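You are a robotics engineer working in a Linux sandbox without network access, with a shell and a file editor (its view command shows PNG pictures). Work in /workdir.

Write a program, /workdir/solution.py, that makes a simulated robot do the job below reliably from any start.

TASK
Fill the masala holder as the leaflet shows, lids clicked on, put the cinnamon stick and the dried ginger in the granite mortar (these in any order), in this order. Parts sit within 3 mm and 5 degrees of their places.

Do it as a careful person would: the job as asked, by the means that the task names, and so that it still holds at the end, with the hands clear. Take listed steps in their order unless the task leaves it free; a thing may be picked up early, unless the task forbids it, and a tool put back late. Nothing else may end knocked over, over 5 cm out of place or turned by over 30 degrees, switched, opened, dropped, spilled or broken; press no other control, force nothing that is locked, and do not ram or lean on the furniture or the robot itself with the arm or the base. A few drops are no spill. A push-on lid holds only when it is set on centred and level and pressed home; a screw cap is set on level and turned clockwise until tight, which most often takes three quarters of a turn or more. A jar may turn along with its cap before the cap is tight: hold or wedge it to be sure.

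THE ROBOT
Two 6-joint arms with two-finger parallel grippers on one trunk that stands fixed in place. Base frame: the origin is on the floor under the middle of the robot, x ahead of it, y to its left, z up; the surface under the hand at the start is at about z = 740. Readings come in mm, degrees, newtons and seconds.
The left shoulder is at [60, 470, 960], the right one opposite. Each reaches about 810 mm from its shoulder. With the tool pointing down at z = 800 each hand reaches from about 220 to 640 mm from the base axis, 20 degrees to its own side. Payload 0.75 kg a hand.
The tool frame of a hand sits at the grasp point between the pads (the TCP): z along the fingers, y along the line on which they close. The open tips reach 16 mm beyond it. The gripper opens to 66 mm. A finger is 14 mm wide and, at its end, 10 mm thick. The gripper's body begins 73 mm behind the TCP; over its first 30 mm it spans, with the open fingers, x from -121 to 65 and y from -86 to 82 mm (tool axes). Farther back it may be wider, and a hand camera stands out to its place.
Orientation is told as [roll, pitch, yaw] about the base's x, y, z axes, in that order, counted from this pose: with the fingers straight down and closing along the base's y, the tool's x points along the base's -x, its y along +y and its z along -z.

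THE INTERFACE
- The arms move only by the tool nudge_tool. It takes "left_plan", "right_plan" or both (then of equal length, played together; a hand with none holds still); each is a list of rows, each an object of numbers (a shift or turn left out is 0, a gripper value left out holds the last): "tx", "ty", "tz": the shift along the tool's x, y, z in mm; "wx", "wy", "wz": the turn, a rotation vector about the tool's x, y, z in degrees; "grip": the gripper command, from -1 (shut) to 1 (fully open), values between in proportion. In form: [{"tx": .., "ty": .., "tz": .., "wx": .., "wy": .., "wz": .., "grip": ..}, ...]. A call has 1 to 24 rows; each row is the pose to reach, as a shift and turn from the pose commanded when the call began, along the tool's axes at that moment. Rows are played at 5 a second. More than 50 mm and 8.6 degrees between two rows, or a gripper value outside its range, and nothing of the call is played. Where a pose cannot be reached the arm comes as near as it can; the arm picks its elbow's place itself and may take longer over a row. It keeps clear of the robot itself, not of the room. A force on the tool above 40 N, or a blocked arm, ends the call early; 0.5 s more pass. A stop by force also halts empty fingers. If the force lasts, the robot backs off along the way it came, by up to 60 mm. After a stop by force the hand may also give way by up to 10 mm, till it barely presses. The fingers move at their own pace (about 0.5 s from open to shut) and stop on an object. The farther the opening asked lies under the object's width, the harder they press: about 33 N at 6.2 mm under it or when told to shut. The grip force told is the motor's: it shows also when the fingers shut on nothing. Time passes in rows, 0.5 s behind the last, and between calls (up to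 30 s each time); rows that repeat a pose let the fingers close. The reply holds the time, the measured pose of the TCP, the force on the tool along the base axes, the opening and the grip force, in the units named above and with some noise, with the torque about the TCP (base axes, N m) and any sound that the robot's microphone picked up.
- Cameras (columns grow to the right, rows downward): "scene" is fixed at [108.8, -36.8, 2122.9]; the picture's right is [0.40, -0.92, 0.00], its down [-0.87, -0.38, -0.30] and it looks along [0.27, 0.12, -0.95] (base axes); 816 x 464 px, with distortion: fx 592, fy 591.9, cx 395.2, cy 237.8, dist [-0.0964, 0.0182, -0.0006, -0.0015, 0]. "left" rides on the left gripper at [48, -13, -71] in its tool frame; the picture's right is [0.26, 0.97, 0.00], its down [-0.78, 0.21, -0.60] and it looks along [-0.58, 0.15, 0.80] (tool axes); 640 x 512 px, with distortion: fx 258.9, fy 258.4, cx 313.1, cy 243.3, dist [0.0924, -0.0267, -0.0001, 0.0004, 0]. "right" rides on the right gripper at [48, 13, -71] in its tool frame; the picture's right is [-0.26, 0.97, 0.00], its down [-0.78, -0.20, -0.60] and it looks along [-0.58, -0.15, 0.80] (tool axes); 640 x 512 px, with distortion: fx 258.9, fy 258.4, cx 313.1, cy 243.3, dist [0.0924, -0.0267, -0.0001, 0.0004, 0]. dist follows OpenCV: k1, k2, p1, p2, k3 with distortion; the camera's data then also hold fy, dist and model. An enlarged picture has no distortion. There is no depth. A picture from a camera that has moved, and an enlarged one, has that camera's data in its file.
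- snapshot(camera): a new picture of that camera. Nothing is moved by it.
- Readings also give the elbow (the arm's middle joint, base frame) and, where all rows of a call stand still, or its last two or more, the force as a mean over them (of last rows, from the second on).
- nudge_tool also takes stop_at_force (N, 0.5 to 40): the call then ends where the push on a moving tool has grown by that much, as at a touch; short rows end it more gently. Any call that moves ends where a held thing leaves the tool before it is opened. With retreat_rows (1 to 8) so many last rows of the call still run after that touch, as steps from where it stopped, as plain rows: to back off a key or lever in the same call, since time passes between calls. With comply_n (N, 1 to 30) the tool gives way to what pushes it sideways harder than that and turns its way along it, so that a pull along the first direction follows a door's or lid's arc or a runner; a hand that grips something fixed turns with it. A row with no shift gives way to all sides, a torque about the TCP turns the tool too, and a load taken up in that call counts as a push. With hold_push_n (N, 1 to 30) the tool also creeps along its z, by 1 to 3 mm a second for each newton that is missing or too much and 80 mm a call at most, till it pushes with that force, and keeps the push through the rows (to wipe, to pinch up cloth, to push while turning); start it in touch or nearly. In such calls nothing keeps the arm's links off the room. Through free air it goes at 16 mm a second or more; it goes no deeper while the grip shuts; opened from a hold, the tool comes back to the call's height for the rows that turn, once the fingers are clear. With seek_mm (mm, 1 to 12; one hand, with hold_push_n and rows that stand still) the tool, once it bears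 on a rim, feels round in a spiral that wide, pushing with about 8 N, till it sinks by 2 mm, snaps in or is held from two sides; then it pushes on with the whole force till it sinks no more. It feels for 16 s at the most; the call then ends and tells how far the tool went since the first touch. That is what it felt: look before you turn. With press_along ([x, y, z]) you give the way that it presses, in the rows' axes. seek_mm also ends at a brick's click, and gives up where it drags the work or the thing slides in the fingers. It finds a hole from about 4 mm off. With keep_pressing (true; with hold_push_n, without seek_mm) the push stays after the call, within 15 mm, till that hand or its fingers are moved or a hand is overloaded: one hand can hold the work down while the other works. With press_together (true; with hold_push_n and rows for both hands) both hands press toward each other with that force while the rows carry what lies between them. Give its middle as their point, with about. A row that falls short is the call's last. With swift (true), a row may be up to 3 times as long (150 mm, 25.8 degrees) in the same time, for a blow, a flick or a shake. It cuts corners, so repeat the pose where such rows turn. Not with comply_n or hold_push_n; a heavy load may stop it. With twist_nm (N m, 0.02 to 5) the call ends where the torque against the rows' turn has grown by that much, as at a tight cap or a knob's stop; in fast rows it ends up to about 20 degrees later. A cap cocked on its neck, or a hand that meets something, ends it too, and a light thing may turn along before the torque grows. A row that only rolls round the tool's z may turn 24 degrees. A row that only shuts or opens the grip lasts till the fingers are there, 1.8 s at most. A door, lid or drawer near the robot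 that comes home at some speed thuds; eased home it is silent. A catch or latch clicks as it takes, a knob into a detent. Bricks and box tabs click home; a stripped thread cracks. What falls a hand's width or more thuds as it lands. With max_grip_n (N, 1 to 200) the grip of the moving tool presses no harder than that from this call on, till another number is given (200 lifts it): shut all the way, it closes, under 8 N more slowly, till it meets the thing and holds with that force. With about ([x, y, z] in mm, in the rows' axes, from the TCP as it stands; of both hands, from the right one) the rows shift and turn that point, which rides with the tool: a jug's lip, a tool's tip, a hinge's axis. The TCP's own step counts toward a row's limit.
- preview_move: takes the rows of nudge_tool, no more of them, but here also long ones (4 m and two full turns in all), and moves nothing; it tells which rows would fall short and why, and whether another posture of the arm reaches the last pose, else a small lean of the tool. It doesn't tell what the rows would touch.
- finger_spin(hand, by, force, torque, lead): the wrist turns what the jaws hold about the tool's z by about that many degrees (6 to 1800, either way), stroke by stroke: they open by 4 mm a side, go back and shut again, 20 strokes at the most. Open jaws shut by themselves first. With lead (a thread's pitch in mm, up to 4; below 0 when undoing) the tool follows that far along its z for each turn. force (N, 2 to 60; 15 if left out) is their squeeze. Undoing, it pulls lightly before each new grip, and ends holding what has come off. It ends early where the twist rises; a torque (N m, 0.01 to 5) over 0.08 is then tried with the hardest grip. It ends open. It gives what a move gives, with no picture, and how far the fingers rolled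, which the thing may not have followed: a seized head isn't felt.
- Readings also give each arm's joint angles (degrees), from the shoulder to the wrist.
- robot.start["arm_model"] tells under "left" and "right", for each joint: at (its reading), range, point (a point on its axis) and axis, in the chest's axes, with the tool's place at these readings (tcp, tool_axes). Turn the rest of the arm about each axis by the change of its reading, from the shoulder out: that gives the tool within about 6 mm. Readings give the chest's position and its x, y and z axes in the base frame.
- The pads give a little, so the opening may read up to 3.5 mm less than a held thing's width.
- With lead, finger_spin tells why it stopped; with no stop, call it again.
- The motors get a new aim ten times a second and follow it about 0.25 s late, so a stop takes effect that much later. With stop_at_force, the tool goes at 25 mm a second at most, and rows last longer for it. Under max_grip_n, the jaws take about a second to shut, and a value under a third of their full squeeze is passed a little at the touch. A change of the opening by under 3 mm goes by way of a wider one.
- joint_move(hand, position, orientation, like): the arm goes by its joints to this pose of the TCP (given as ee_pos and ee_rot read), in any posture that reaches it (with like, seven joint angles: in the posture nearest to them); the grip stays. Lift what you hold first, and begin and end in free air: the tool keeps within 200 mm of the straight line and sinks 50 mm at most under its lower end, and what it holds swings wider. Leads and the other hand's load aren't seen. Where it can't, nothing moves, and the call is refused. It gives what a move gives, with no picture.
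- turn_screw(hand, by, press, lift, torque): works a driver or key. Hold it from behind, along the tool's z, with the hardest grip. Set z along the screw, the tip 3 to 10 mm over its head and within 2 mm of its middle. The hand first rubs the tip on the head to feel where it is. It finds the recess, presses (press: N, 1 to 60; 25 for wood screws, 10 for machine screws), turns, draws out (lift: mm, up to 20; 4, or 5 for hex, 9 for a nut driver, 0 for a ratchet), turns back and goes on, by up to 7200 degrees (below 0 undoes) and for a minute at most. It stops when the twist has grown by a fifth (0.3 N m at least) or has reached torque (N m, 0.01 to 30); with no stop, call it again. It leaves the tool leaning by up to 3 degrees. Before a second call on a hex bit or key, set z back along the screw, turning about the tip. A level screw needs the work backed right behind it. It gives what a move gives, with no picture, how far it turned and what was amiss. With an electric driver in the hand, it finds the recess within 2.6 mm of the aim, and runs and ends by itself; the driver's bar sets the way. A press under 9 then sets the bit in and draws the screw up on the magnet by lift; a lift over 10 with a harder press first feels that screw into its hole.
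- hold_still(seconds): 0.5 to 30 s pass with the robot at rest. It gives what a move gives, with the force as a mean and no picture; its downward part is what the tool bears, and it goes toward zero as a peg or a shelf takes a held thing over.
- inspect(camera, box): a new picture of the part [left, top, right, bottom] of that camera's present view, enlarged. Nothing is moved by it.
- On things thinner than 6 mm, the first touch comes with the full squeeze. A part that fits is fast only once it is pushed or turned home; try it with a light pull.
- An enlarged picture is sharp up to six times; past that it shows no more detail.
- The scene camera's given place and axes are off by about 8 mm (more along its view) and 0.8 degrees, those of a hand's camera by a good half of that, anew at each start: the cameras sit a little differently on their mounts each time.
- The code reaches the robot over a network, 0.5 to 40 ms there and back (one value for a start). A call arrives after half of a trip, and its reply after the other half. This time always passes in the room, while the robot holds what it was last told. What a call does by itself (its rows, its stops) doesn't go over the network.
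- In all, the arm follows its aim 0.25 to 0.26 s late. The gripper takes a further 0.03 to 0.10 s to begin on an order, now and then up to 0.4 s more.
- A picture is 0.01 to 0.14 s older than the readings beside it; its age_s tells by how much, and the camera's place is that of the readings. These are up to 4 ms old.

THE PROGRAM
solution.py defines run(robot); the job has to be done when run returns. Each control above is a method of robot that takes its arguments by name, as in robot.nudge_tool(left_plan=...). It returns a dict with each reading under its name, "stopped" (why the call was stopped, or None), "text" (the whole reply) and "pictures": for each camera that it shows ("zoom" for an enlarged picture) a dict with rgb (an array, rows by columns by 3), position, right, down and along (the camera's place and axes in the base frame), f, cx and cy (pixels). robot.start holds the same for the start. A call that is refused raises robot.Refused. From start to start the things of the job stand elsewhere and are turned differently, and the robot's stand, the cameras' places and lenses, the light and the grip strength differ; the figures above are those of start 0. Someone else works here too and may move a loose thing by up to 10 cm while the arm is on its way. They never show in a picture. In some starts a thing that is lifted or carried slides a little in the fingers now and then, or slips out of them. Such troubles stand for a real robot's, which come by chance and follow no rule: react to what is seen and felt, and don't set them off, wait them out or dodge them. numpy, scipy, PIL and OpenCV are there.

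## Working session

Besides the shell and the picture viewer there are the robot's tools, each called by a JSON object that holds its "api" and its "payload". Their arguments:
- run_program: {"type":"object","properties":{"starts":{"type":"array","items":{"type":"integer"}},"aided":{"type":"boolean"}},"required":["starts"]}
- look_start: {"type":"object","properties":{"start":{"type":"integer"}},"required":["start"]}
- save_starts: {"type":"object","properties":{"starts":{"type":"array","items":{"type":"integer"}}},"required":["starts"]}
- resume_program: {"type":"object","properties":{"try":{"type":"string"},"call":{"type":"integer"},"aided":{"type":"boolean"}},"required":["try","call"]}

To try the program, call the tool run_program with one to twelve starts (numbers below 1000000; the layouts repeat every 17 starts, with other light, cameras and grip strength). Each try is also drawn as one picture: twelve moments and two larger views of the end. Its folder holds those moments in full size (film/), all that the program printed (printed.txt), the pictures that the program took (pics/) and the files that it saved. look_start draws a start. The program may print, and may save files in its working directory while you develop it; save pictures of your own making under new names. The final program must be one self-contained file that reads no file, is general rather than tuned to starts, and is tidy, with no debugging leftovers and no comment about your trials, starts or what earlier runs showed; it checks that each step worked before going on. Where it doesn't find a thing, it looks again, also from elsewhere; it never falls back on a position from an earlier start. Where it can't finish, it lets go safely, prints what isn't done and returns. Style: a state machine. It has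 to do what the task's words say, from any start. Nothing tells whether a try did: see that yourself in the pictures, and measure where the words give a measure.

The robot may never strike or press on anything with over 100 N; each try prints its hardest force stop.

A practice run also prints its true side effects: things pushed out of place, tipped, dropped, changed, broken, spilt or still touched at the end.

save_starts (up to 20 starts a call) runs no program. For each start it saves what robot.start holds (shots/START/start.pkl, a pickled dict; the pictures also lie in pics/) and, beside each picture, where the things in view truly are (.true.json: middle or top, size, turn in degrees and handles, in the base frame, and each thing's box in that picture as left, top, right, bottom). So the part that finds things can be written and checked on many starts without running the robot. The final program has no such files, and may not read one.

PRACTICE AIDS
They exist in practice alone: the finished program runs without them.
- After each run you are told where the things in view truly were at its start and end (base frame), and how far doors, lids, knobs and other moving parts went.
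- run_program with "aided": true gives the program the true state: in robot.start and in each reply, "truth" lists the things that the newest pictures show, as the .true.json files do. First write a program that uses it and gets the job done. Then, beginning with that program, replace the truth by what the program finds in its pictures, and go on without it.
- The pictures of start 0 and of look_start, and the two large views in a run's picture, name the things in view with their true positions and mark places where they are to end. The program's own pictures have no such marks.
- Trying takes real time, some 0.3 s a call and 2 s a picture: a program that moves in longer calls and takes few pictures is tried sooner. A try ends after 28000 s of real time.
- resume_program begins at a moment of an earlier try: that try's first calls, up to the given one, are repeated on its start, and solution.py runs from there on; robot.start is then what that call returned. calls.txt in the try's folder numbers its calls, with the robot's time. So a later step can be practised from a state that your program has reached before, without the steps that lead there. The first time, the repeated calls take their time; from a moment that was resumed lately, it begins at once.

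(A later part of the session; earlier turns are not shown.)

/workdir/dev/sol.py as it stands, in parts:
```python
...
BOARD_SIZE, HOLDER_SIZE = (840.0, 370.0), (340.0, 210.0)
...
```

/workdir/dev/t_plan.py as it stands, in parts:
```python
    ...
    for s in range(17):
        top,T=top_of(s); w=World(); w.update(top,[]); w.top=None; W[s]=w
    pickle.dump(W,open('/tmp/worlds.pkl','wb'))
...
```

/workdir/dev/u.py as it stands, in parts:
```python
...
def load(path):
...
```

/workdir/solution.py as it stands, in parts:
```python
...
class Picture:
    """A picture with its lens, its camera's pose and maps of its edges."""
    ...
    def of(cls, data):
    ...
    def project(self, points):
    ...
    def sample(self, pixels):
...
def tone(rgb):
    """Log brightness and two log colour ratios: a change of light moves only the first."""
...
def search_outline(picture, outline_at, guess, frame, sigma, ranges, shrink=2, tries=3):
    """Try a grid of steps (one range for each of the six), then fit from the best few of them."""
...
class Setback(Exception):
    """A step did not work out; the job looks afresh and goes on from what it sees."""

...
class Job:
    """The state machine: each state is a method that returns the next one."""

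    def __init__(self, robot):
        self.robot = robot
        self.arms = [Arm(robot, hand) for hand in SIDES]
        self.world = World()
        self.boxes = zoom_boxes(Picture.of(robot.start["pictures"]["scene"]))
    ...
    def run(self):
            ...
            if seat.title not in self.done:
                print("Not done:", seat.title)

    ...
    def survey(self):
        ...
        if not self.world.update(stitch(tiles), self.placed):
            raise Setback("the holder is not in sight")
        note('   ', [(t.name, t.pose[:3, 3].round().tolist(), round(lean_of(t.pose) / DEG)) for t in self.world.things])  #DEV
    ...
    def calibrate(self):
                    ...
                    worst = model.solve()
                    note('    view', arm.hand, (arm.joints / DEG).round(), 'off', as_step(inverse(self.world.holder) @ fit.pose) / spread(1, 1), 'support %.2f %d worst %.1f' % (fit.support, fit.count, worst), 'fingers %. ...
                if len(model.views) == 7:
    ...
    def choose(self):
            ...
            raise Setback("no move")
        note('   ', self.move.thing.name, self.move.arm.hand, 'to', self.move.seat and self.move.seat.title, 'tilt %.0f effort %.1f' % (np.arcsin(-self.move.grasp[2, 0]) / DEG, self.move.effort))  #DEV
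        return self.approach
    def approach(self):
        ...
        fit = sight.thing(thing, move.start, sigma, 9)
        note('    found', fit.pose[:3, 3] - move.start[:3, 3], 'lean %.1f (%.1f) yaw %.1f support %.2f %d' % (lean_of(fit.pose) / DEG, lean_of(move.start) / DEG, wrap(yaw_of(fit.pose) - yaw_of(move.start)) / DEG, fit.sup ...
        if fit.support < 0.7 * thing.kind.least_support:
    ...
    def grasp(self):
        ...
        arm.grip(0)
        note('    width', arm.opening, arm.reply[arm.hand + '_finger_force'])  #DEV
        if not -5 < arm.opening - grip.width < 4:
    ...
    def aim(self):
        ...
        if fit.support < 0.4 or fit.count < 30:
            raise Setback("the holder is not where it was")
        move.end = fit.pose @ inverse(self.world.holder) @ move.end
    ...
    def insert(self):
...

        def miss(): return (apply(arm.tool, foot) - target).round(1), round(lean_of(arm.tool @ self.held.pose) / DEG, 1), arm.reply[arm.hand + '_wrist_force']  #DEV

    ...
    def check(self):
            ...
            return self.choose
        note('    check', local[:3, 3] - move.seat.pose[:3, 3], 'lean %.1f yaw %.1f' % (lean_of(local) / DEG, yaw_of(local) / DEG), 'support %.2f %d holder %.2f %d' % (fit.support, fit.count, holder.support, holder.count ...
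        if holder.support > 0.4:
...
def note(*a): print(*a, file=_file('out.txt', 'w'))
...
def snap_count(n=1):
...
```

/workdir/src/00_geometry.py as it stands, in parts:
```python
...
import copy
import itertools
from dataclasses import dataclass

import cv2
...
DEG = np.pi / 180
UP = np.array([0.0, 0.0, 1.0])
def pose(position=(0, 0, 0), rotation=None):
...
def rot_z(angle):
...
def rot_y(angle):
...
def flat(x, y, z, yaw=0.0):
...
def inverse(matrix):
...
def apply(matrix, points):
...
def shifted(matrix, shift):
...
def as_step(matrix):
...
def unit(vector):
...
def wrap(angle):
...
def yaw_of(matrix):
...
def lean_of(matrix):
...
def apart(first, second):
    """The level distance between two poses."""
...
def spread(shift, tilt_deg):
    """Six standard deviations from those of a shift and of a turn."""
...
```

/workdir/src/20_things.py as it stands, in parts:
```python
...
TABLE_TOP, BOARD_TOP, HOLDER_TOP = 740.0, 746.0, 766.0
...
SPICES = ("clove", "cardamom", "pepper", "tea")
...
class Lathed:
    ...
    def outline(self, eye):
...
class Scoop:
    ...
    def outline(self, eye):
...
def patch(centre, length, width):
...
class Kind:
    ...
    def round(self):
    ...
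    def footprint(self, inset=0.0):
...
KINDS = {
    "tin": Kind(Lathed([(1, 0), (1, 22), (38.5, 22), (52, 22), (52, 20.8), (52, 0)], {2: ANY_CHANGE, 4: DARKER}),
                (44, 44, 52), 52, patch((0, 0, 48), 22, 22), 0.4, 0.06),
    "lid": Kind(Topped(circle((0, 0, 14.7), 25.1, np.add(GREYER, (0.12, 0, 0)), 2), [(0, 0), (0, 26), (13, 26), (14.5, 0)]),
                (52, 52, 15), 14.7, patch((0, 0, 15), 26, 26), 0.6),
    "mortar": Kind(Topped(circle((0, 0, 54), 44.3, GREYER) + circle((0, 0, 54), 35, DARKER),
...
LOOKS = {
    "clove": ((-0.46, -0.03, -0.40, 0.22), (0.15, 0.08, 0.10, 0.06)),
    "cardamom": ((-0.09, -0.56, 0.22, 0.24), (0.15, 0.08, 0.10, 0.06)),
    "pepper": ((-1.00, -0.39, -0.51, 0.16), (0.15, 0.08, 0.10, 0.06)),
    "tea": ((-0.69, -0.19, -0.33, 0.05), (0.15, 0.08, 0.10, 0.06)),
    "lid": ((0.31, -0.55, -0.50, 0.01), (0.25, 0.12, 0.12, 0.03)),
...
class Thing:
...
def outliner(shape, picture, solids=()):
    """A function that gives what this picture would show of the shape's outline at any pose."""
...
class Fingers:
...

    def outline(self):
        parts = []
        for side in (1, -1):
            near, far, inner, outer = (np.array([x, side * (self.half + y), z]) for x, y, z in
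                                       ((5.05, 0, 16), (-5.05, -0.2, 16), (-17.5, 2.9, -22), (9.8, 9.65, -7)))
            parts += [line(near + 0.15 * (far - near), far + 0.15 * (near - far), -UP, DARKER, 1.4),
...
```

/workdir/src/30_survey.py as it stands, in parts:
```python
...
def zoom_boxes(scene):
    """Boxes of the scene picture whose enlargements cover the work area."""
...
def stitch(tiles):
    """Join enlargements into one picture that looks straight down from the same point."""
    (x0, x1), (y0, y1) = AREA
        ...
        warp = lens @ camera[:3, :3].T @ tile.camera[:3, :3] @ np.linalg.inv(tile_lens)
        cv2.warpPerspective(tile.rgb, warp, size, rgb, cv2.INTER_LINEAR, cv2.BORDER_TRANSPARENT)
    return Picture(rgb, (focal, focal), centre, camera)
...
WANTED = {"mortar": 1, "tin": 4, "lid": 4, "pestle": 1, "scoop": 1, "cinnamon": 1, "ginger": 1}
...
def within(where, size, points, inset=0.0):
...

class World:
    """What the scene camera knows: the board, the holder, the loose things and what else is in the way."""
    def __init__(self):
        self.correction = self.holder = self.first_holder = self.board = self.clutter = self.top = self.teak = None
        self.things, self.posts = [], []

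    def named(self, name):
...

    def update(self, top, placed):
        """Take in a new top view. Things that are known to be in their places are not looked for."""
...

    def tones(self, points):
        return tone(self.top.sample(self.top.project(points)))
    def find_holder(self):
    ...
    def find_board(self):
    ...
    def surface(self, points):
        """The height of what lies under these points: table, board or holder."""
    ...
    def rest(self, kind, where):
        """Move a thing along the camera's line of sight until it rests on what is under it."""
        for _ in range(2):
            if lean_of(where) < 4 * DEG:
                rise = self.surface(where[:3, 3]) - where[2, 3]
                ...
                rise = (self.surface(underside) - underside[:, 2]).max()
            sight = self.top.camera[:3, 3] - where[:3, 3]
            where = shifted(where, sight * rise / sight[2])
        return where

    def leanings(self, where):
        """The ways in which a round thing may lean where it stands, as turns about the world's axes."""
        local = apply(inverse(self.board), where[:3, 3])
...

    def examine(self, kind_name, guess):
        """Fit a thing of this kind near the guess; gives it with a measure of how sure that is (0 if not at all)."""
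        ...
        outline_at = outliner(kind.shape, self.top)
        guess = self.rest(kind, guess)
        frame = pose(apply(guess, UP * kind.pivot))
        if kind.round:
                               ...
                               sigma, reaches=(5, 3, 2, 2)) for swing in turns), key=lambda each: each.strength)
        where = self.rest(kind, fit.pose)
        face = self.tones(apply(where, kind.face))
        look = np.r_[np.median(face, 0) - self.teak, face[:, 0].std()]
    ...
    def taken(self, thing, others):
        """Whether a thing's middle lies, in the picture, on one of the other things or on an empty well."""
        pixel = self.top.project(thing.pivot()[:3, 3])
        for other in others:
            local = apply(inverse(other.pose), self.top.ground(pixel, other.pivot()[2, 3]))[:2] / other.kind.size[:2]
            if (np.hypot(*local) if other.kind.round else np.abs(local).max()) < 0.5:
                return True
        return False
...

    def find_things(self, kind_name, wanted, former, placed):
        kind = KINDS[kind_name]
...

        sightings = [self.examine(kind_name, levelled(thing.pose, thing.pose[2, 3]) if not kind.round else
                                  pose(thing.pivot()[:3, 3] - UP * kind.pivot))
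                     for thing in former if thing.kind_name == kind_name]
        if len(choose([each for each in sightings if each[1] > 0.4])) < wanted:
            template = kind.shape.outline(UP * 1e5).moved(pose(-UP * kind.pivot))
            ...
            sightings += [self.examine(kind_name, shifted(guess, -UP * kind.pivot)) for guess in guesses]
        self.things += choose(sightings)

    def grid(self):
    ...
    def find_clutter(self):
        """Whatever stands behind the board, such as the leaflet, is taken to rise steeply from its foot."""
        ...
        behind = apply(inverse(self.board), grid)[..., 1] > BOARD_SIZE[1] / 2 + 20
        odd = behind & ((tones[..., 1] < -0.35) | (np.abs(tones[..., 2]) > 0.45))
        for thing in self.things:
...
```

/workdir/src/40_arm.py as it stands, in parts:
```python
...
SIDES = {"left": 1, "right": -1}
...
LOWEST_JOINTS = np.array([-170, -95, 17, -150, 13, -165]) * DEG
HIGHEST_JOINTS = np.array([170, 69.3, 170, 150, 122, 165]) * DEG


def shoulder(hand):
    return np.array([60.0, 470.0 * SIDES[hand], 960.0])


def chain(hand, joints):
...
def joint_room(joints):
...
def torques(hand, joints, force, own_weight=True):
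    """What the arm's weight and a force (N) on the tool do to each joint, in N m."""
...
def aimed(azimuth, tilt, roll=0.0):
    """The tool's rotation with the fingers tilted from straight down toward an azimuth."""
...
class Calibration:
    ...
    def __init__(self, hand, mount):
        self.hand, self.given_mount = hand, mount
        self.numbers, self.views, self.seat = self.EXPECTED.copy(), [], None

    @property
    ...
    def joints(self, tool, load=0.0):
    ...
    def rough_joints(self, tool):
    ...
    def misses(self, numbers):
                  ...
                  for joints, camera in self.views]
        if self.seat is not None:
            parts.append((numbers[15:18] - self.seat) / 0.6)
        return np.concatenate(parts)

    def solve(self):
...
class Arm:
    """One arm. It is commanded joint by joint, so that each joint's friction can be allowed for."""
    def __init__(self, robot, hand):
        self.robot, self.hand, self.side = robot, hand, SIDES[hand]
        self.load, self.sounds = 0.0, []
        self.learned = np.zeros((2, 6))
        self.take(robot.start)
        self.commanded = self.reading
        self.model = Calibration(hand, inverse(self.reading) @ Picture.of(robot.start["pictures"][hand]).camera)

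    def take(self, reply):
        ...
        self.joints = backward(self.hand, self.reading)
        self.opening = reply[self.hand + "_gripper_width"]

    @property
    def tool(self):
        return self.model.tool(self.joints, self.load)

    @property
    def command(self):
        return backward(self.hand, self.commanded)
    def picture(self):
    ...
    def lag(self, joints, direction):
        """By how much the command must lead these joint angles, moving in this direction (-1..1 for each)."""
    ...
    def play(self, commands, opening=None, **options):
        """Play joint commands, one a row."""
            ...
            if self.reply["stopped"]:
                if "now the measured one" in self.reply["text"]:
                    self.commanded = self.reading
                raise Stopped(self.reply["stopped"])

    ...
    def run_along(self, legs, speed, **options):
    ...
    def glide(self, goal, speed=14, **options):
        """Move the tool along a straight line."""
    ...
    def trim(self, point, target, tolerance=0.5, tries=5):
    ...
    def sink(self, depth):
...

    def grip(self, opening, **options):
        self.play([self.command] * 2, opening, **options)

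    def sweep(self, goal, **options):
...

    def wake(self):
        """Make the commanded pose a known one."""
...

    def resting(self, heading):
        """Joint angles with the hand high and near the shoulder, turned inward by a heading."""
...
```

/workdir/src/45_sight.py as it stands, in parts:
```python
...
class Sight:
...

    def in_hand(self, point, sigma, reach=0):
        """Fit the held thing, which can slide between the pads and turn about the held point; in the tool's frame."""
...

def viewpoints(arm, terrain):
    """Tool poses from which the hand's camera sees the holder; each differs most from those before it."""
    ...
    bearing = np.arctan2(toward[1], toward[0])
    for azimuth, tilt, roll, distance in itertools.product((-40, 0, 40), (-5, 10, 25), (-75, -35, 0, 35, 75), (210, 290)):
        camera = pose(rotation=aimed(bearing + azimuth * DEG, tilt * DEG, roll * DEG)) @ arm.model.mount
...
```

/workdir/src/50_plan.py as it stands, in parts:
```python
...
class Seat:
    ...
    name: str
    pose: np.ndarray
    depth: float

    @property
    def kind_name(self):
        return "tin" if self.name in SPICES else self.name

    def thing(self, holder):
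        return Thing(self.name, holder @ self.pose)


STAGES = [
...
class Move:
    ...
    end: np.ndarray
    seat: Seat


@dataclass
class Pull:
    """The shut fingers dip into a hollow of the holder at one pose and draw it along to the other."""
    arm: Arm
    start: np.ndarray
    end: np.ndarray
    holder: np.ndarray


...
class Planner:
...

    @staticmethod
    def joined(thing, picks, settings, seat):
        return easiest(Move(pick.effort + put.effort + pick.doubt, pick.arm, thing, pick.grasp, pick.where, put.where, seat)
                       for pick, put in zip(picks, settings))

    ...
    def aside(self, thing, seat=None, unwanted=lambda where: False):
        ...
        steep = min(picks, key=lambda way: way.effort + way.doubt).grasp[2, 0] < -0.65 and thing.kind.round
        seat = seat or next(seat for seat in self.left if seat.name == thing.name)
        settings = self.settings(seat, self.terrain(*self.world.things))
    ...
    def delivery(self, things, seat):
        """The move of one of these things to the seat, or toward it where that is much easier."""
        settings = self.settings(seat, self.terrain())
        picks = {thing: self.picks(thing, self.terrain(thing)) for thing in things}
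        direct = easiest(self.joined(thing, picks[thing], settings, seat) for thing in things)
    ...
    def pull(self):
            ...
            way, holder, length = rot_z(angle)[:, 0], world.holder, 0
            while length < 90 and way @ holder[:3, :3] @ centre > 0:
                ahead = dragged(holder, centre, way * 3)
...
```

```bash
cd /workdir && python - <<'E'
p='src/30_survey.py'; s=open(p).read()
a='''        odd = behind & ('''
assert a in s
s=s.replace(a,'''        odd = behind & ~within(self.holder, HOLDER_SIZE, grid, -12) & (''')
open(p,'w').write(s)
E
rm /tmp/worlds.pkl; ./py dev/t_plan.py 10
```

```text
10 30s >gin R0/4|PULL left [-61. -68.] -> [-31. -25.  16.] awk 42>3|tea L39/5|pep L24/3|car L30/3|clo L8/1|lid L35/5|lid L24/4|lid L8/2|lid L0/2|mor R0/0|>pes R0/15|pes R35/10|sco R24/6|>cin L0/9|cin R16/5|gin R0/2
```

```bash
cd /workdir && cat > src/60_job.py <<'E'


# ---------------------------------------------------------------- the job

MOST_SETBACKS, MOST_MOVES = 8, 90
FEELING = [np.zeros(3)] * 2 + [radius * rot_z(angle + radius)[:, 0]
                               for radius in (1.3, 2.6, 4.0) for angle in np.arange(6) * np.pi / 3]


class Setback(Exception):
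    """A step did not work out; the job looks afresh and goes on from what it sees."""


class Job:
    """The state machine: each state is a method that returns the next one.

    wake - survey - calibrate - survey, and then for each thing
    choose - approach - grasp - carry - aim - insert - press - release - check - survey.
    A step that fails leads by way of recover to a new survey.
    """

    def __init__(self, robot):
        self.robot = robot
        self.arms = [Arm(robot, hand) for hand in SIDES]
        self.world = World()
        self.boxes = zoom_boxes(Picture.of(robot.start["pictures"]["scene"]))
        self.done, self.checked, self.searched_for = [], set(), set()
        self.move = self.held = self.away = self.calibrated_on = None
        self.setbacks = self.moves = self.tries = 0
        self.reason = ""

    def run(self):
        state = self.wake
        while state:
            note('%6.1f' % max(arm.reply['time_s'] for arm in self.arms), state.__name__)  #DEV
            try:
                state = state()
            except (Setback, Stopped, self.robot.Refused) as trouble:
                note('SETBACK', repr(trouble))  #DEV
                print("Setback:", trouble)
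                self.setbacks += 1
                state = self.recover if self.setbacks < 2 * MOST_SETBACKS else None
        for seat in SEATS:
            if seat not in self.done:
                print("Not done:", seat.title)

    # What is known

    def planner(self):
        return Planner(self.arms, self.world, self.done)

    def sight(self, arm):
        return Sight(arm, self.world.things + self.planner().placed, self.held)

    def shortage(self, name):
        """How many more things of this name are still needed than are seen lying about."""
        return sum(seat.name == name for seat in self.planner().left) - len(self.world.named(name))

    def missing(self):
        return {seat.name for seat in SEATS if self.shortage(seat.name) > 0}

    def holding(self):
        return self.held is not None and -6 < self.move.arm.opening - GRIPS[self.held.kind_name].width < 5

    def tool_over(self, height):
        """The tool's pose that has the held thing this high over the place where it is to end."""
        return shifted(self.move.end, UP * height) @ inverse(self.held.pose)

    def height_over(self):
        return (self.move.arm.tool @ self.held.pose)[2, 3] - self.move.end[2, 3]

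    # Ways of the arms; only one at a time is away from its resting place

    def travel(self, arm, goal, **options):
        if self.away not in (None, arm):
            self.park()
        self.away = arm
        arm.run_along(route(arm, goal, self.planner().terrain(), self.held), 36 if self.held is None else 24, **options)

    def park(self):
        if self.away is not None:
            self.travel(self.away, self.away.model.tool(self.away.resting(90 * DEG)))
            self.away = None

    # States that find things out

    def wake(self):
        for arm in self.arms:
            arm.jump(pose((330, 380 * arm.side, 1030), aimed(0, 0)))
            arm.sweep(arm.resting(40 * DEG), opening=WIDE_OPEN)
            arm.sweep(arm.resting(90 * DEG))
        return self.survey

    def survey(self):
        """See from above where everything is, and whether all that was put in place is there."""
        self.park()
        tiles = [Picture.of(self.robot.inspect(camera="scene", box=box)["pictures"]["zoom"]) for box in self.boxes]
        snap_count(len(tiles))  #DEV
        if not self.world.take_in(stitch(tiles)):
            raise Setback("the holder is not in sight")
        for seat in self.world.update(self.done):
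            note('    not shown', seat.title, seat in self.checked, self.shortage(seat.name))  #DEV
            if seat not in self.checked or self.shortage(seat.name) < 0:
                self.done.remove(seat)
        if set(self.done) - self.checked:
            self.setbacks = 0
        self.checked = set(self.done)
        note('   ', snap_count(0), 'holder', self.world.holder[:2, 3], '%.1f' % (yaw_of(self.world.holder) / DEG), ' '.join('%s(%.0f,%.0f,%.0f/%.0f)' % (t.name[:3], *t.pose[:3, 3], lean_of(t.pose) / DEG) for t in self.world.things))  #DEV
        if self.calibrated_on is not None:
            if np.abs(as_step(inverse(self.calibrated_on) @ self.world.holder) / spread(2, 0.7)).max() > 1:
                for arm in self.arms:
                    arm.model.forget()
            self.calibrated_on = None
        return self.choose if all(arm.model.views for arm in self.arms) else self.calibrate

    def calibrate(self):
        """Learn each arm's errors from pictures of the holder."""
        self.moves += 1
        if self.setbacks >= MOST_SETBACKS or self.moves > MOST_MOVES:
            return self.finish
        holder = self.calibrated_on = self.world.holder
        for arm in self.arms:
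            model, worst = arm.model, 0
            for goal in itertools.islice(viewpoints(arm, self.planner().terrain()), 0 if model.views else 12):
                self.travel(arm, goal)
                sight = self.sight(arm)
                fit = sight.holder(holder, *((spread(15, 3), 21, 2) if model.views else (spread(25, 5), 50, 6)))
                fit = sight.holder(fit.pose, spread(15, 3))
                if fit.support > 0.5 and fit.count > 100:
                    model.views.append((arm.joints, holder @ inverse(fit.pose) @ sight.picture.camera))
                    arm.teak = teak_tone(sight.picture, fit.pose)
                    worst = model.solve()
                if len(model.views) == 7 or worst > 7:
                    break
            note('   ', arm.hand, len(model.views), 'worst %.1f' % worst, 'offsets', model.numbers[:6] / DEG, 'base', model.numbers[12:15], 'mount', model.numbers[15:18])  #DEV
            if len(model.views) < 4 or worst > 7:
                model.forget()
                raise Setback(f"the {arm.hand} hand's pictures of the holder do not agree")
        return self.survey

    def search(self):
        """Look with the hands' cameras for what the scene camera does not show."""
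        self.searched_for |= self.missing()
        for arm in self.arms:
            for goal in overviews(arm, self.planner().terrain()):
                if self.missing():
                    self.travel(arm, goal)
                    self.world.add_from(stitch([arm.picture()]), arm.teak, self.missing(), self.done)
                    snap_count()  #DEV
        return self.choose

    def choose(self):
        planner = self.planner()
        self.moves, self.tries = self.moves + 1, 0
        if not planner.due or self.setbacks >= MOST_SETBACKS or self.moves > MOST_MOVES:
            return self.finish
        if self.missing() - self.searched_for:
            return self.search
        pull = planner.pull()
        self.move = planner.room_for(pull) or pull if pull else planner.next_move()
        if self.move is None:
            self.searched_for = set()
            raise Setback(f"no way is seen to get the {planner.due[0].title}")
        if self.move is pull:
            return self.draw_holder
        note('   ', self.move.thing.name, self.move.arm.hand, 'to', self.move.seat and self.move.seat.title, 'tilt %.0f effort %.1f' % (np.arcsin(-self.move.grasp[2, 0]) / DEG, self.move.effort))  #DEV
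        return self.approach

    # States that handle things

    def draw_holder(self):
        """Draw the holder a little nearer with the shut fingers."""
        pull = self.move
        arm = pull.arm
        self.travel(arm, shifted(pull.start, 70 * UP), opening=0)
        start = self.holder_seen(arm) @ inverse(self.world.holder) @ pull.start
        arm.glide(shifted(start, 20 * UP))
        arm.glide(start, 6, free=False)
        if arm.tool[2, 3] > start[2, 3] + 6:
            raise Setback("the fingers missed the hollow")
        way = (pull.end - pull.start)[:3, 3]
        arm.glide(shifted(start, way + 3 * unit(way) - 3 * UP), 6, free=False)
        note('    pulled', arm.tool[:3, 3] - start[:3, 3], way, pull.holder[:2, 3], yaw_of(pull.holder) / DEG)  #DEV
        arm.glide(shifted(arm.tool, -8 * unit(way)), 6, free=False)
        arm.glide(shifted(arm.tool, 60 * UP), free=False)
        self.world.holder = pull.holder
        return self.survey

    def holder_seen(self, arm):
        """Where the hand's camera sees the holder; it looks again from higher up if it sees too little."""
        for reach in (6, 18):
            sight = self.sight(arm)
            fit = sight.holder(self.world.holder, spread((reach / 2, reach / 2, 2), (0.25, 0.25, reach / 6)), reach, 2)
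            note('    holder', as_step(inverse(self.world.holder) @ fit.pose) / spread(1, 1), 'support %.2f %d' % (fit.support, fit.count))  #DEV
            if fit.support > 0.6 and fit.count > 18:
                return fit.pose
            arm.glide(shifted(arm.tool, 45 * UP))
        raise Setback("the holder is not where it was")

    def locate(self, reach):
        """Take the pose of the thing that is to be picked up from a picture of the hand's camera."""
        move = self.move
        thing, kind = move.thing, move.thing.kind
        on_holder = within(self.world.holder, HOLDER_SIZE, move.start[:3, 3], -15)
        askew = on_holder or kind.round and len(self.world.leanings(move.start)) > 1
        sigma = spread((5, 5, 5 if on_holder else 2 if kind.round else 1),
                       (*[6 if askew else 0.3] * 2, 0.01 if kind.round else 4))
        fit = self.sight(move.arm).thing(thing, move.start, sigma, reach)
        note('    found', fit.pose[:3, 3] - move.start[:3, 3], 'lean %.1f (%.1f) yaw %.1f support %.2f %d' % (lean_of(fit.pose) / DEG, lean_of(move.start) / DEG, wrap(yaw_of(fit.pose) - yaw_of(move.start)) / DEG, fit.support, fit.count))  #DEV
        if fit.support < 0.75 * kind.least_support:
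            self.world.things.remove(thing)
            raise Setback(f"the {thing.title} is not where it was")
        thing.pose = move.start = fit.pose
        return move.start @ move.grasp

    def approach(self):
        move = self.move
        goal = move.start @ move.grasp
        self.travel(move.arm, shifted(goal, UP * max(BOARD_TOP + 88 - goal[2, 3], 45)),
                    opening=GRIPS[move.thing.kind_name].opening)
        return self.grasp if joint_room(move.arm.model.rough_joints(self.locate(9))) > -0.5 * DEG else self.choose

    def grasp(self):
        move = self.move
        arm, thing, grip = move.arm, move.thing, GRIPS[move.thing.kind_name]
        goal, pad = move.start @ move.grasp, 8 * UP
        arm.glide(shifted(goal, UP * (thing.kind.size[2] - grip.tips + 8)))
        goal = self.locate(0)
        arm.trim(pad, apply(goal, pad), 2.5, 2)
        arm.glide(goal, 10, free=False)
        arm.trim(pad, apply(goal, pad), 1.5, 3)
        if arm.tool[2, 3] > goal[2, 3] + 2.5:
            arm.sink(arm.tool[2, 3] - goal[2, 3])
        note('    at', (inverse(goal) @ arm.tool)[:3, 3], 'dz %.1f' % (arm.tool[2, 3] - goal[2, 3]), 'q2 %.1f q5 %.1f' % tuple(arm.joints[[1, 4]] / DEG))  #DEV
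        if arm.tool[2, 3] > goal[2, 3] + 6:
            raise Setback(f"the fingers do not get down beside the {thing.title}")
        where = inverse(arm.tool) @ thing.pose
        where[1, 3] -= apply(where, move.grip_point)[1]
        arm.grip(0)
        note('    width', arm.opening, arm.reply[arm.hand + '_finger_force'])  #DEV
        self.held = Thing(thing.name, where)
        if not self.holding():
            raise Setback(f"the {thing.title} is not between the fingers")
        arm.load = thing.kind.mass
        self.world.things.remove(thing)
        return self.carry

    def carry(self):
        move = self.move
        self.travel(move.arm, self.tool_over(18 + (move.seat.depth if move.seat else 0)))
        return self.aim

    def aim(self):
        """See how the thing sits in the fingers, and where exactly it has to go."""
        move = self.move
        arm, seat = move.arm, move.seat
        if not self.holding():
            raise Setback(f"the {self.held.title} has slipped out")
        planned = self.tool_over(0)
        sight = self.sight(arm)
        fit = sight.in_hand(move.grip_point)
        note('    in hand', as_step(inverse(self.held.pose) @ fit.pose) / spread(1, 1), 'support %.2f %d' % (fit.support, fit.count), 'width', arm.opening)  #DEV
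        if fit.support > 0.7 * self.held.kind.least_support:
            self.held.pose = fit.pose
        if joint_room(arm.model.rough_joints(self.tool_over(0))) < -1.5 * DEG:
            if seat is not None:
                raise Setback(f"the {self.held.title} has shifted in the fingers")
            where = planned @ self.held.pose
            lowest = apply(where, self.held.kind.footprint(2))[:, 2].min()
            move.end = shifted(where, UP * (self.world.surface(where[:3, 3]) - lowest))
        if seat is None:
            return self.set_down
        holder = self.holder_seen(arm)
        move.end = holder @ inverse(move.holder) @ move.end
        move.holder = holder
        if seat.name == "lid":
            tin = min((thing for thing in sight.things if thing.kind_name == "tin"), key=lambda thing: apart(thing.pose, move.end))
            below = move.end @ flat(0, 0, -41.5)
            fit = sight.thing(tin, below, spread((1.5, 1.5, 1), (0.3, 0.3, 0.01)))
            note('    tin', fit.pose[:3, 3] - below[:3, 3], 'support %.2f %d' % (fit.support, fit.count))  #DEV
            if fit.support > 0.3:
                move.end = shifted(move.end, (fit.pose - below)[:3, 3] * [1, 1, 0])
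        return self.insert if seat.depth else self.set_down

    def set_down(self):
        self.move.arm.glide(self.tool_over(-1), 8, free=False)
        if self.height_over() > 2.5 and self.move.seat is None:
            self.move.arm.sink(min(self.height_over(), 6))
        note('    down', (self.move.arm.tool @ self.held.pose - self.move.end)[:3, 3], self.move.arm.reply[self.move.arm.hand + '_wrist_force'])  #DEV
        return self.release

    def insert(self):
        """Lower the thing into its seat; where it meets the rim, feel about for the way in."""
        move = self.move
        arm, depth = move.arm, move.seat.depth
        foot, target = self.held.pose[:3, 3], move.end[:3, 3]
        def miss(): return (apply(arm.tool, foot) - target).round(1), round(lean_of(arm.tool @ self.held.pose) / DEG, 1), arm.reply[arm.hand + '_wrist_force'], arm.sounds  #DEV
        arm.sounds.clear()
        arm.glide(self.tool_over(depth + 6), 6)
        arm.trim(foot, target)
        note('    trimmed', *miss())  #DEV
        arm.sink(self.height_over() - depth + 7)
        note('    entered', *miss())  #DEV
        for offset in FEELING:
            if self.height_over() < depth - 3.5:
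                arm.glide(self.tool_over(-2), 6, free=False)
                note('    down', *miss())  #DEV
                break
            arm.trim(foot, target + offset, 0.4, 2)
            note('    feel', offset[:2], *miss())  #DEV
        if self.height_over() < depth / 2 + 1:
            return self.press if move.seat.name == "lid" else self.release
        self.tries += 1
        if self.tries > 2:
            raise Setback(f"the {self.held.title} does not go in")
        arm.relax()
        arm.glide(self.tool_over(depth + 18), 8, free=False)
        return self.aim

    def press(self):
        """Press the held lid down till it clicks, but not so hard that the fingers slide off it."""
        arm = self.move.arm
        for _ in range(7):
            if arm.clicked or self.height_over() < -4.5:
                break
            arm.push(3)
            note('    press', (arm.tool @ self.held.pose - self.move.end)[:3, 3], arm.reply[arm.hand + '_wrist_force'], arm.sounds)  #DEV
        return self.release

    def release(self):
        move = self.move
        arm = move.arm
        move.thing = Thing(self.held.name, arm.tool @ self.held.pose)
        self.world.things.append(move.thing)
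        self.held, arm.load, self.tries = None, 0.0, 0
        arm.relax()
        arm.grip(arm.opening + 10)
        arm.glide(shifted(arm.tool, 45 * UP), free=False)
        return self.check if move.seat else self.survey

    def check(self):
        """See from close by whether the thing sits in its place."""
        move = self.move
        arm, thing, seat = move.arm, move.thing, move.seat
        if seat.depth:
            sight = self.sight(arm)
            holder = sight.holder(move.holder, spread((3, 3, 2), (0.25, 0.25, 1)), 6, 2)
            fit = sight.thing(thing, move.end, spread(4, (4, 4, 0.01 if thing.kind.round else 4)), 3)
            off = inverse(holder.pose @ seat.pose) @ fit.pose
            note('    check', off[:3, 3], 'lean %.1f yaw %.1f' % (lean_of(off) / DEG, yaw_of(off) / DEG), 'support %.2f %d holder %.2f %d' % (fit.support, fit.count, holder.support, holder.count), arm.sounds)  #DEV
            seen = fit.support > thing.kind.least_support and holder.support > 0.5
            amiss = seen and (np.linalg.norm(off[:2, 3]) > 4.5 or off[2, 3] > 5.5 or lean_of(off) > 7 * DEG)
            thing.pose = self.world.holder @ seat.pose @ off if seen else thing.pose
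            if seat.name == "lid" and not arm.clicked:
                return self.choose if amiss or self.tries else self.press_from_above
            if amiss and seat.name != "lid":
                return self.choose
            if seen:
                self.checked.add(seat)
                self.setbacks = 0
        self.world.things.remove(thing)
        self.done.append(seat)
        return self.survey

    def press_from_above(self):
        """Press a lid that lies on its tin home with the shut fingertips."""
        move = self.move
        arm = move.arm
        self.tries += 1
        rotation = arm.tool[:3, :3]
        tip = np.array([4.0 * np.sign(-rotation[2, 0]), 0, 16])
        goal = pose(apply(move.end, 15 * UP) - rotation @ tip, rotation)
        arm.glide(shifted(goal, 12 * UP), 8, opening=0)
        arm.trim(tip, move.end[:3, 3], 1.5)
        arm.glide(shifted(goal, -UP), 5, free=False)
        for _ in range(8):
            if not arm.clicked:
                arm.push(4)
                note('    push', (arm.tool - goal)[:3, 3], arm.reply[arm.hand + '_wrist_force'], arm.sounds)  #DEV
        arm.relax()
        arm.glide(shifted(goal, 30 * UP), free=False)
        arm.grip(WIDE_OPEN)
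        return self.check

    # States that end a step or the job

    def recover(self):
        """Take a thing that is still held back to where it came from; else let go and rise."""
        arm = self.away
        if arm is None:
            return self.survey if self.world.board is not None or self.setbacks < MOST_SETBACKS else None
        holding = self.holding()
        if not holding:
            self.held, arm.load = None, 0.0
        arm.relax()
        if not holding:
            arm.grip(min(arm.opening + 12, WIDE_OPEN))
        arm.glide(shifted(arm.tool, UP * np.clip(850 - arm.tool[2, 3], 15, 30 if holding else 70)), free=False)
        arm.resync()
        if holding:
            self.move.end, self.move.seat = self.move.start, None
            return self.carry
        return self.survey

    def finish(self):
        self.park()


def run(robot):
    Job(robot).run()
E
python - <<'E'
def edit(p):
    global s,path
    if path: open(path,'w').write(s)
    path=p
    if p: s=open(p).read()
path=None
def rep(a,b):
    global s
    assert s.count(a)==1,(s.count(a),a)
    s=s.replace(a,b)
edit('src/60_job.py'); rep('        self.reason = ""\n','')
edit('src/20_things.py')
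rep('''    pose: np.ndarray

    @property
    def kind_name(self):
        return "tin" if self.name in SPICES else self.name
''','''    pose: np.ndarray
    seen_by_hand: bool = False

    @property
    def kind_name(self):
        return "tin" if self.name in SPICES else self.name

    @property
    def title(self):
        return self.name + " tin" * (self.name in SPICES)
''')
edit('src/30_survey.py')
rep('''        cv2.warpPerspective(tile.rgb, warp,''','''        straight = cv2.undistort(tile.rgb, tile_lens, tile.distortion) if tile.distortion.any() else tile.rgb
        cv2.warpPerspective(straight, warp,''')
rep('"""Join enlargements into one picture that looks straight down from the same point."""','"""Join pictures that were taken from one point into one that looks straight down from there."""')
rep('''class World:''','''def teak_tone(picture, holder):
    """The colour of the holder's bare wood; other colours are judged against it."""
    pixels = picture.project(apply(holder, patch((0, 12, 0), 320, 4)))
    return np.median(tone(picture.sample(pixels[picture.inside(pixels)])), 0)


class World:''')
a=s.index("    def update(self, top, placed):"); b=s.index("    def tones(self")
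s=s[:a]+'''    def take_in(self, top):
        """Take in a new top view of the scene camera; tells whether the holder is in it."""
        self.top = top
        if self.correction is not None:
            top.camera = self.correction @ top.camera
        if not self.find_holder():
            return False
        self.teak = teak_tone(top, self.holder)
        if self.board is None:
            self.first_holder = self.holder
            self.find_board()
        return True

    def update(self, done):
        """Find the loose things. Gives those of the filled seats that do not show their thing; it is looked for, too."""
        self.placed = [seat.thing(self.holder) for seat in done]
        lidded = [seat.pose[0, 3] for seat in done if seat.name == "lid"]
        doubted = [seat for seat in done if not (seat.kind_name == "tin" and seat.pose[0, 3] in lidded or self.shows(seat))]
        former, self.things = self.things, []
        for kind_name in WANTED:
            self.find_things(kind_name, [seat.name for seat in done if seat not in doubted], former)
        if self.clutter is None:
            self.find_clutter()
            self.posts = [pestle.pose @ flat(x, y, 0) for pestle in self.named("pestle") for x in (-25, 25) for y in (-19, 19)]
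        return doubted

    def add_from(self, top, teak, names, done):
        """Look for things of these names in a top view of a hand's camera."""
        self.top, self.teak, known = top, teak, list(self.things)
        for kind_name in {Thing(name, None).kind_name for name in names}:
            self.find_things(kind_name, [each.name for each in done + known], [])
        for thing in self.things[len(known):]:
            thing.seen_by_hand = True

    def shows(self, seat):
        """Whether a seat's thing is seen in it; a spice in the mortar is told by its colour."""
        where = self.holder @ seat.pose
        if seat.depth:
            thing, sure = self.examine(seat.kind_name, where, seated=True)
            note('      shows', seat.title, thing.name, '%.2f' % sure, (inverse(where) @ thing.pose)[:2, 3]) if sure < 0.3 or apart(thing.pose, where) > 3 else 0  #DEV
            return sure > 0 and thing.name == seat.name and apart(thing.pose, where) < 7
        inside = patch((0, 0, 0), 64, 64)
        colours = self.tones(apply(where, inside[np.linalg.norm(inside, axis=1) < 32])) - self.teak
        look, vary = np.array(LOOKS[seat.name])[:, 1:3]
        note('      shows', seat.title, (np.abs(colours[:, 1:] - look) < 0.1 + vary).all(1).sum())  #DEV
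        return (np.abs(colours[:, 1:] - look) < 0.1 + vary).all(1).sum() > 130

'''+s[b:]
rep("self.things, self.posts = [], []","self.things, self.placed, self.posts = [], [], []")
rep('''        for _ in range(2):
            if lean_of(where) < 4 * DEG:''','''        sight = self.top.camera[:3, 3] - where[:3, 3]
        on_tin = shifted(where, sight * (HOLDER_TOP + 34 - where[2, 3]) / sight[2])
        if kind is KINDS["lid"] and any(thing.kind_name == "tin" and apart(thing.pose, on_tin) < 18 for thing in self.placed):
            return on_tin
        for _ in range(2):
            if lean_of(where) < 4 * DEG:''')
rep('''            sight = self.top.camera[:3, 3] - where[:3, 3]
            where = shifted(where, sight * rise''','''            where = shifted(where, sight * rise''')
rep("def examine(self, kind_name, guess):","def examine(self, kind_name, guess, seated=False):")
rep("        guess = self.rest(kind, guess)\n","        guess = guess if seated else self.rest(kind, guess)\n")
rep("        where = self.rest(kind, fit.pose)\n","        where = fit.pose if seated else self.rest(kind, fit.pose)\n")
rep('''        """Whether a thing's middle lies, in the picture, on one of the other things or on an empty well."""''','''        """Whether a thing's middle lies, in the picture, on one of the other things; a lid may lie on a tin."""''')
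rep('''        for other in others:
            local =''','''        for other in others:
            if thing.name == "lid" and other.kind_name == "tin" and other in self.placed:
                continue
            local =''')
a=s.index("    def find_things("); b=s.index("        sightings = [self.examine(kind_name, levelled")
s=s[:a]+'''    def find_things(self, kind_name, known, former):
        """Add the things of a kind, but for the known names; they are first looked for where they were before."""
        kind = KINDS[kind_name]
        wanted = WANTED[kind_name] - sum(Thing(name, None).kind_name == kind_name for name in known)
        former = [thing for thing in former if thing.kind_name == kind_name]

        def choose(sightings):
            chosen = []
            for thing, sure in sorted(sightings, key=lambda each: -each[1]):
                twin = kind_name == "tin" and thing.name in known + [other.name for other in chosen]
                if sure and len(chosen) < wanted and not twin and not self.taken(thing, self.things + chosen + self.placed):
                    chosen.append(thing)
            return chosen

'''+s[b:]
rep('''                     for thing in former if thing.kind_name == kind_name]
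''','''                     for thing in former]
''')
rep("        self.things += choose(sightings)\n","        self.things += choose(sightings + [(thing, 0.01) for thing in former if thing.seen_by_hand])\n")
edit('src/40_arm.py')
rep("HIGHEST_JOINTS = ","STIFFNESS = np.array([3.4, 3.4, 3.4, 1.3, 1.3, 1.3]) / DEG\nHIGHEST_JOINTS = ")
s=s.replace("STIFFNESS = np.array([3.4, 3.4, 3.4, 1.3, 1.3, 1.3]) / DEG\n","",1).replace("\n\n\ndef shoulder","\nSTIFFNESS = np.array([3.4, 3.4, 3.4, 1.3, 1.3, 1.3]) / DEG\n\n\ndef shoulder",1)
rep('''        self.numbers, self.views, self.seat = self.EXPECTED.copy(), [], None
''','''        self.numbers, self.views = self.EXPECTED, []

    def forget(self):
        self.numbers, self.views = self.EXPECTED, []
''')
rep('''        if self.seat is not None:
            parts.append((numbers[15:18] - self.seat) / 0.6)
''','')
rep("        self.load, self.sounds = 0.0, []\n","        self.load, self.sounds, self.teak, self.in_step = 0.0, [], None, False\n")
rep('''        self.opening = reply[self.hand + "_gripper_width"]
''','''        self.opening = reply[self.hand + "_gripper_width"]
        self.sounds += re.findall("snap|click|pop", str(reply.get("heard")))

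    @property
    def clicked(self):
        """Whether the last that was heard of a lid is that it went on."""
        return bool(self.sounds) and self.sounds[-1] != "pop"
''')
rep('''                if "now the measured one" in self.reply["text"]:
                    self.commanded = self.reading
''','''                note('    STOP', self.reply['text'][:300].replace('\\n', ' | '))  #DEV
                self.commanded, self.in_step = self.reading, False
''')
rep('''    def grip(self, opening, **options):
        self.play([self.command] * 2, opening, **options)
''','''    def push(self, newtons):
        """Press down harder by this much."""
        self.play([self.command + torques(self.hand, self.joints, -newtons * UP, own_weight=False) / STIFFNESS])

    def relax(self):
        """Stop pressing on whatever the tool touches."""
        self.play([self.joints + self.lag(self.joints, 0)] * 2)

    def grip(self, opening):
        self.play([self.command] * 2, opening)
''')
a=s.index("    def wake(self):"); b=s.index("    def resting(")
s=s[:a]+'''    def jump(self, goal):
        """Go to a pose that is given in full, so that the commanded pose is a known one again."""
        angles = Rotation.from_matrix(goal[:3, :3] @ rot_y(np.pi)).as_euler("xyz", degrees=True)
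        self.take(self.robot.joint_move(hand=self.hand, position=goal[:3, 3].tolist(), orientation=angles.tolist(),
                                        like=list(self.reply[self.hand + "_joint angles"])))
        self.commanded, self.in_step = goal, True

    def resync(self):
        if not self.in_step:
            self.jump(shifted(self.reading, 15 * UP))

'''+s[b:]
edit('src/00_geometry.py'); rep("import itertools\n","import itertools\nimport re\n")
edit('src/45_sight.py')
a=s.index("    def in_hand("); b=s.index("def viewpoints(")
s=s[:a]+'''    def in_hand(self, point):
        """Fit the held thing, which can slide between the pads and turn about the held point; in the tool's frame."""
        outline_at = outliner(self.held.kind.shape, self.picture, self.solids(self.held)[-1:])
        frame, guess = self.tool @ pose(apply(self.held.pose, point)), self.tool @ self.held.pose
        fits = []
        for reach, swing in ((6, 8), (15, 28)):
            shifts, sigma = np.arange(-reach, reach + 0.1, 1.5), spread((reach / 2, 0.8, reach / 2), (1, 0.6 * swing, 1))
            ranges = [shifts, [0], shifts, [0], np.arange(-swing, swing + 1, 4) * DEG, [0]]
            fits.append(search_outline(self.picture, outline_at, guess, frame, sigma, ranges, 4))
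        note('      narrow %.2f wide %.2f' % (fits[0].strength, fits[1].strength), as_step(inverse(fits[0].pose) @ fits[1].pose) / spread(1, 1)) if abs(fits[1].strength / (fits[0].strength + 1e-9) - 1.5) < 0.4 else 0  #DEV
        fit = fits[fits[1].strength > 1.3 * fits[0].strength]
        fit.pose = inverse(self.tool) @ fit.pose
        return fit


def overviews(arm, terrain):
    """Tool poses from which the hand's camera looks down on the arm's side of the work area."""
    for x, y in ((330, 400), (520, 400), (520, 130), (330, 130)):
        position = np.array([x, y * arm.side, 930.0])
        tool = pose(position, aimed(bearing_of(arm, position), -15 * DEG))
        if strain(arm, tool) < np.inf and terrain.hand_clearance(tool, finger_points(WIDE_OPEN)) > 30:
            yield tool


'''+s[b:]
rep("(210, 290))","(175, 230, 290))")
edit('src/50_plan.py')
rep('''    seat: Seat


@dataclass
class Pull''','''    seat: Seat
    holder: np.ndarray

    @property
    def grip_point(self):
        x, y, z = GRIPS[self.thing.kind_name].point
        return np.array([x, np.copysign(y, self.grasp[1, 3]), z])


@dataclass
class Pull''')
rep('''    @staticmethod
    def joined(thing, picks, settings, seat):
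        return easiest(Move(pick.effort + put.effort + pick.doubt, pick.arm, thing, pick.grasp, pick.where, put.where, seat)
                       for pick, put in zip(picks, settings))''','''    def joined(self, thing, picks, settings, seat):
        return easiest(Move(pick.effort + put.effort + pick.doubt, pick.arm, thing, pick.grasp, pick.where, put.where,
                            seat, self.world.holder) for pick, put in zip(picks, settings))''')
rep('''        settings = self.settings(seat, self.terrain())
        picks = {''','''        settings = self.settings(seat, self.terrain(*things))
        picks = {''')
rep("while length < 90 and","while length < 57 and")
rep("seat = seat or next(seat for seat in self.left if seat.name == thing.name)","seat = seat or next(seat for seat in self.left + SEATS if seat.name == thing.name)")
edit(None)
E
python - <<'E'
import re
s=open('/workdir/src/20_things.py').read()
a=s.index("\n    def outline(self):\n        parts = []\n        for side in (1, -1):\n            near, far")
open('/workdir/dev/fingers_outline.txt','w').write(s[a:])
open('/workdir/src/20_things.py','w').write(s[:a])
E
sed -i 's/w.update(top,\[\])/w.take_in(top); w.update([])/' dev/t_plan.py; python dev/build.py dev; python -m pyflakes solution.py 2>&1 | head; python - <<'E'
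import pickle
s=pickle.load(open('/workdir/shots/0/start.pkl','rb')); print([k for k in s])
E
```

```text
2049 lines
python3.13: No module named pyflakes
['stopped', 'text', 'time_s', 'left_ee_pos', 'left_ee_rot', 'left_wrist_force', 'left_moment', 'left_gripper_width', 'left_finger_force', 'left_joint angles', 'left_elbow', 'right_ee_pos', 'right_ee_rot', 'right_wrist_force', 'right_moment', 'right_gripper_width', 'right_finger_force', 'right_joint angles', 'right_elbow', 'chest position', 'chest axes', 'pictures', 'arm_model']
```

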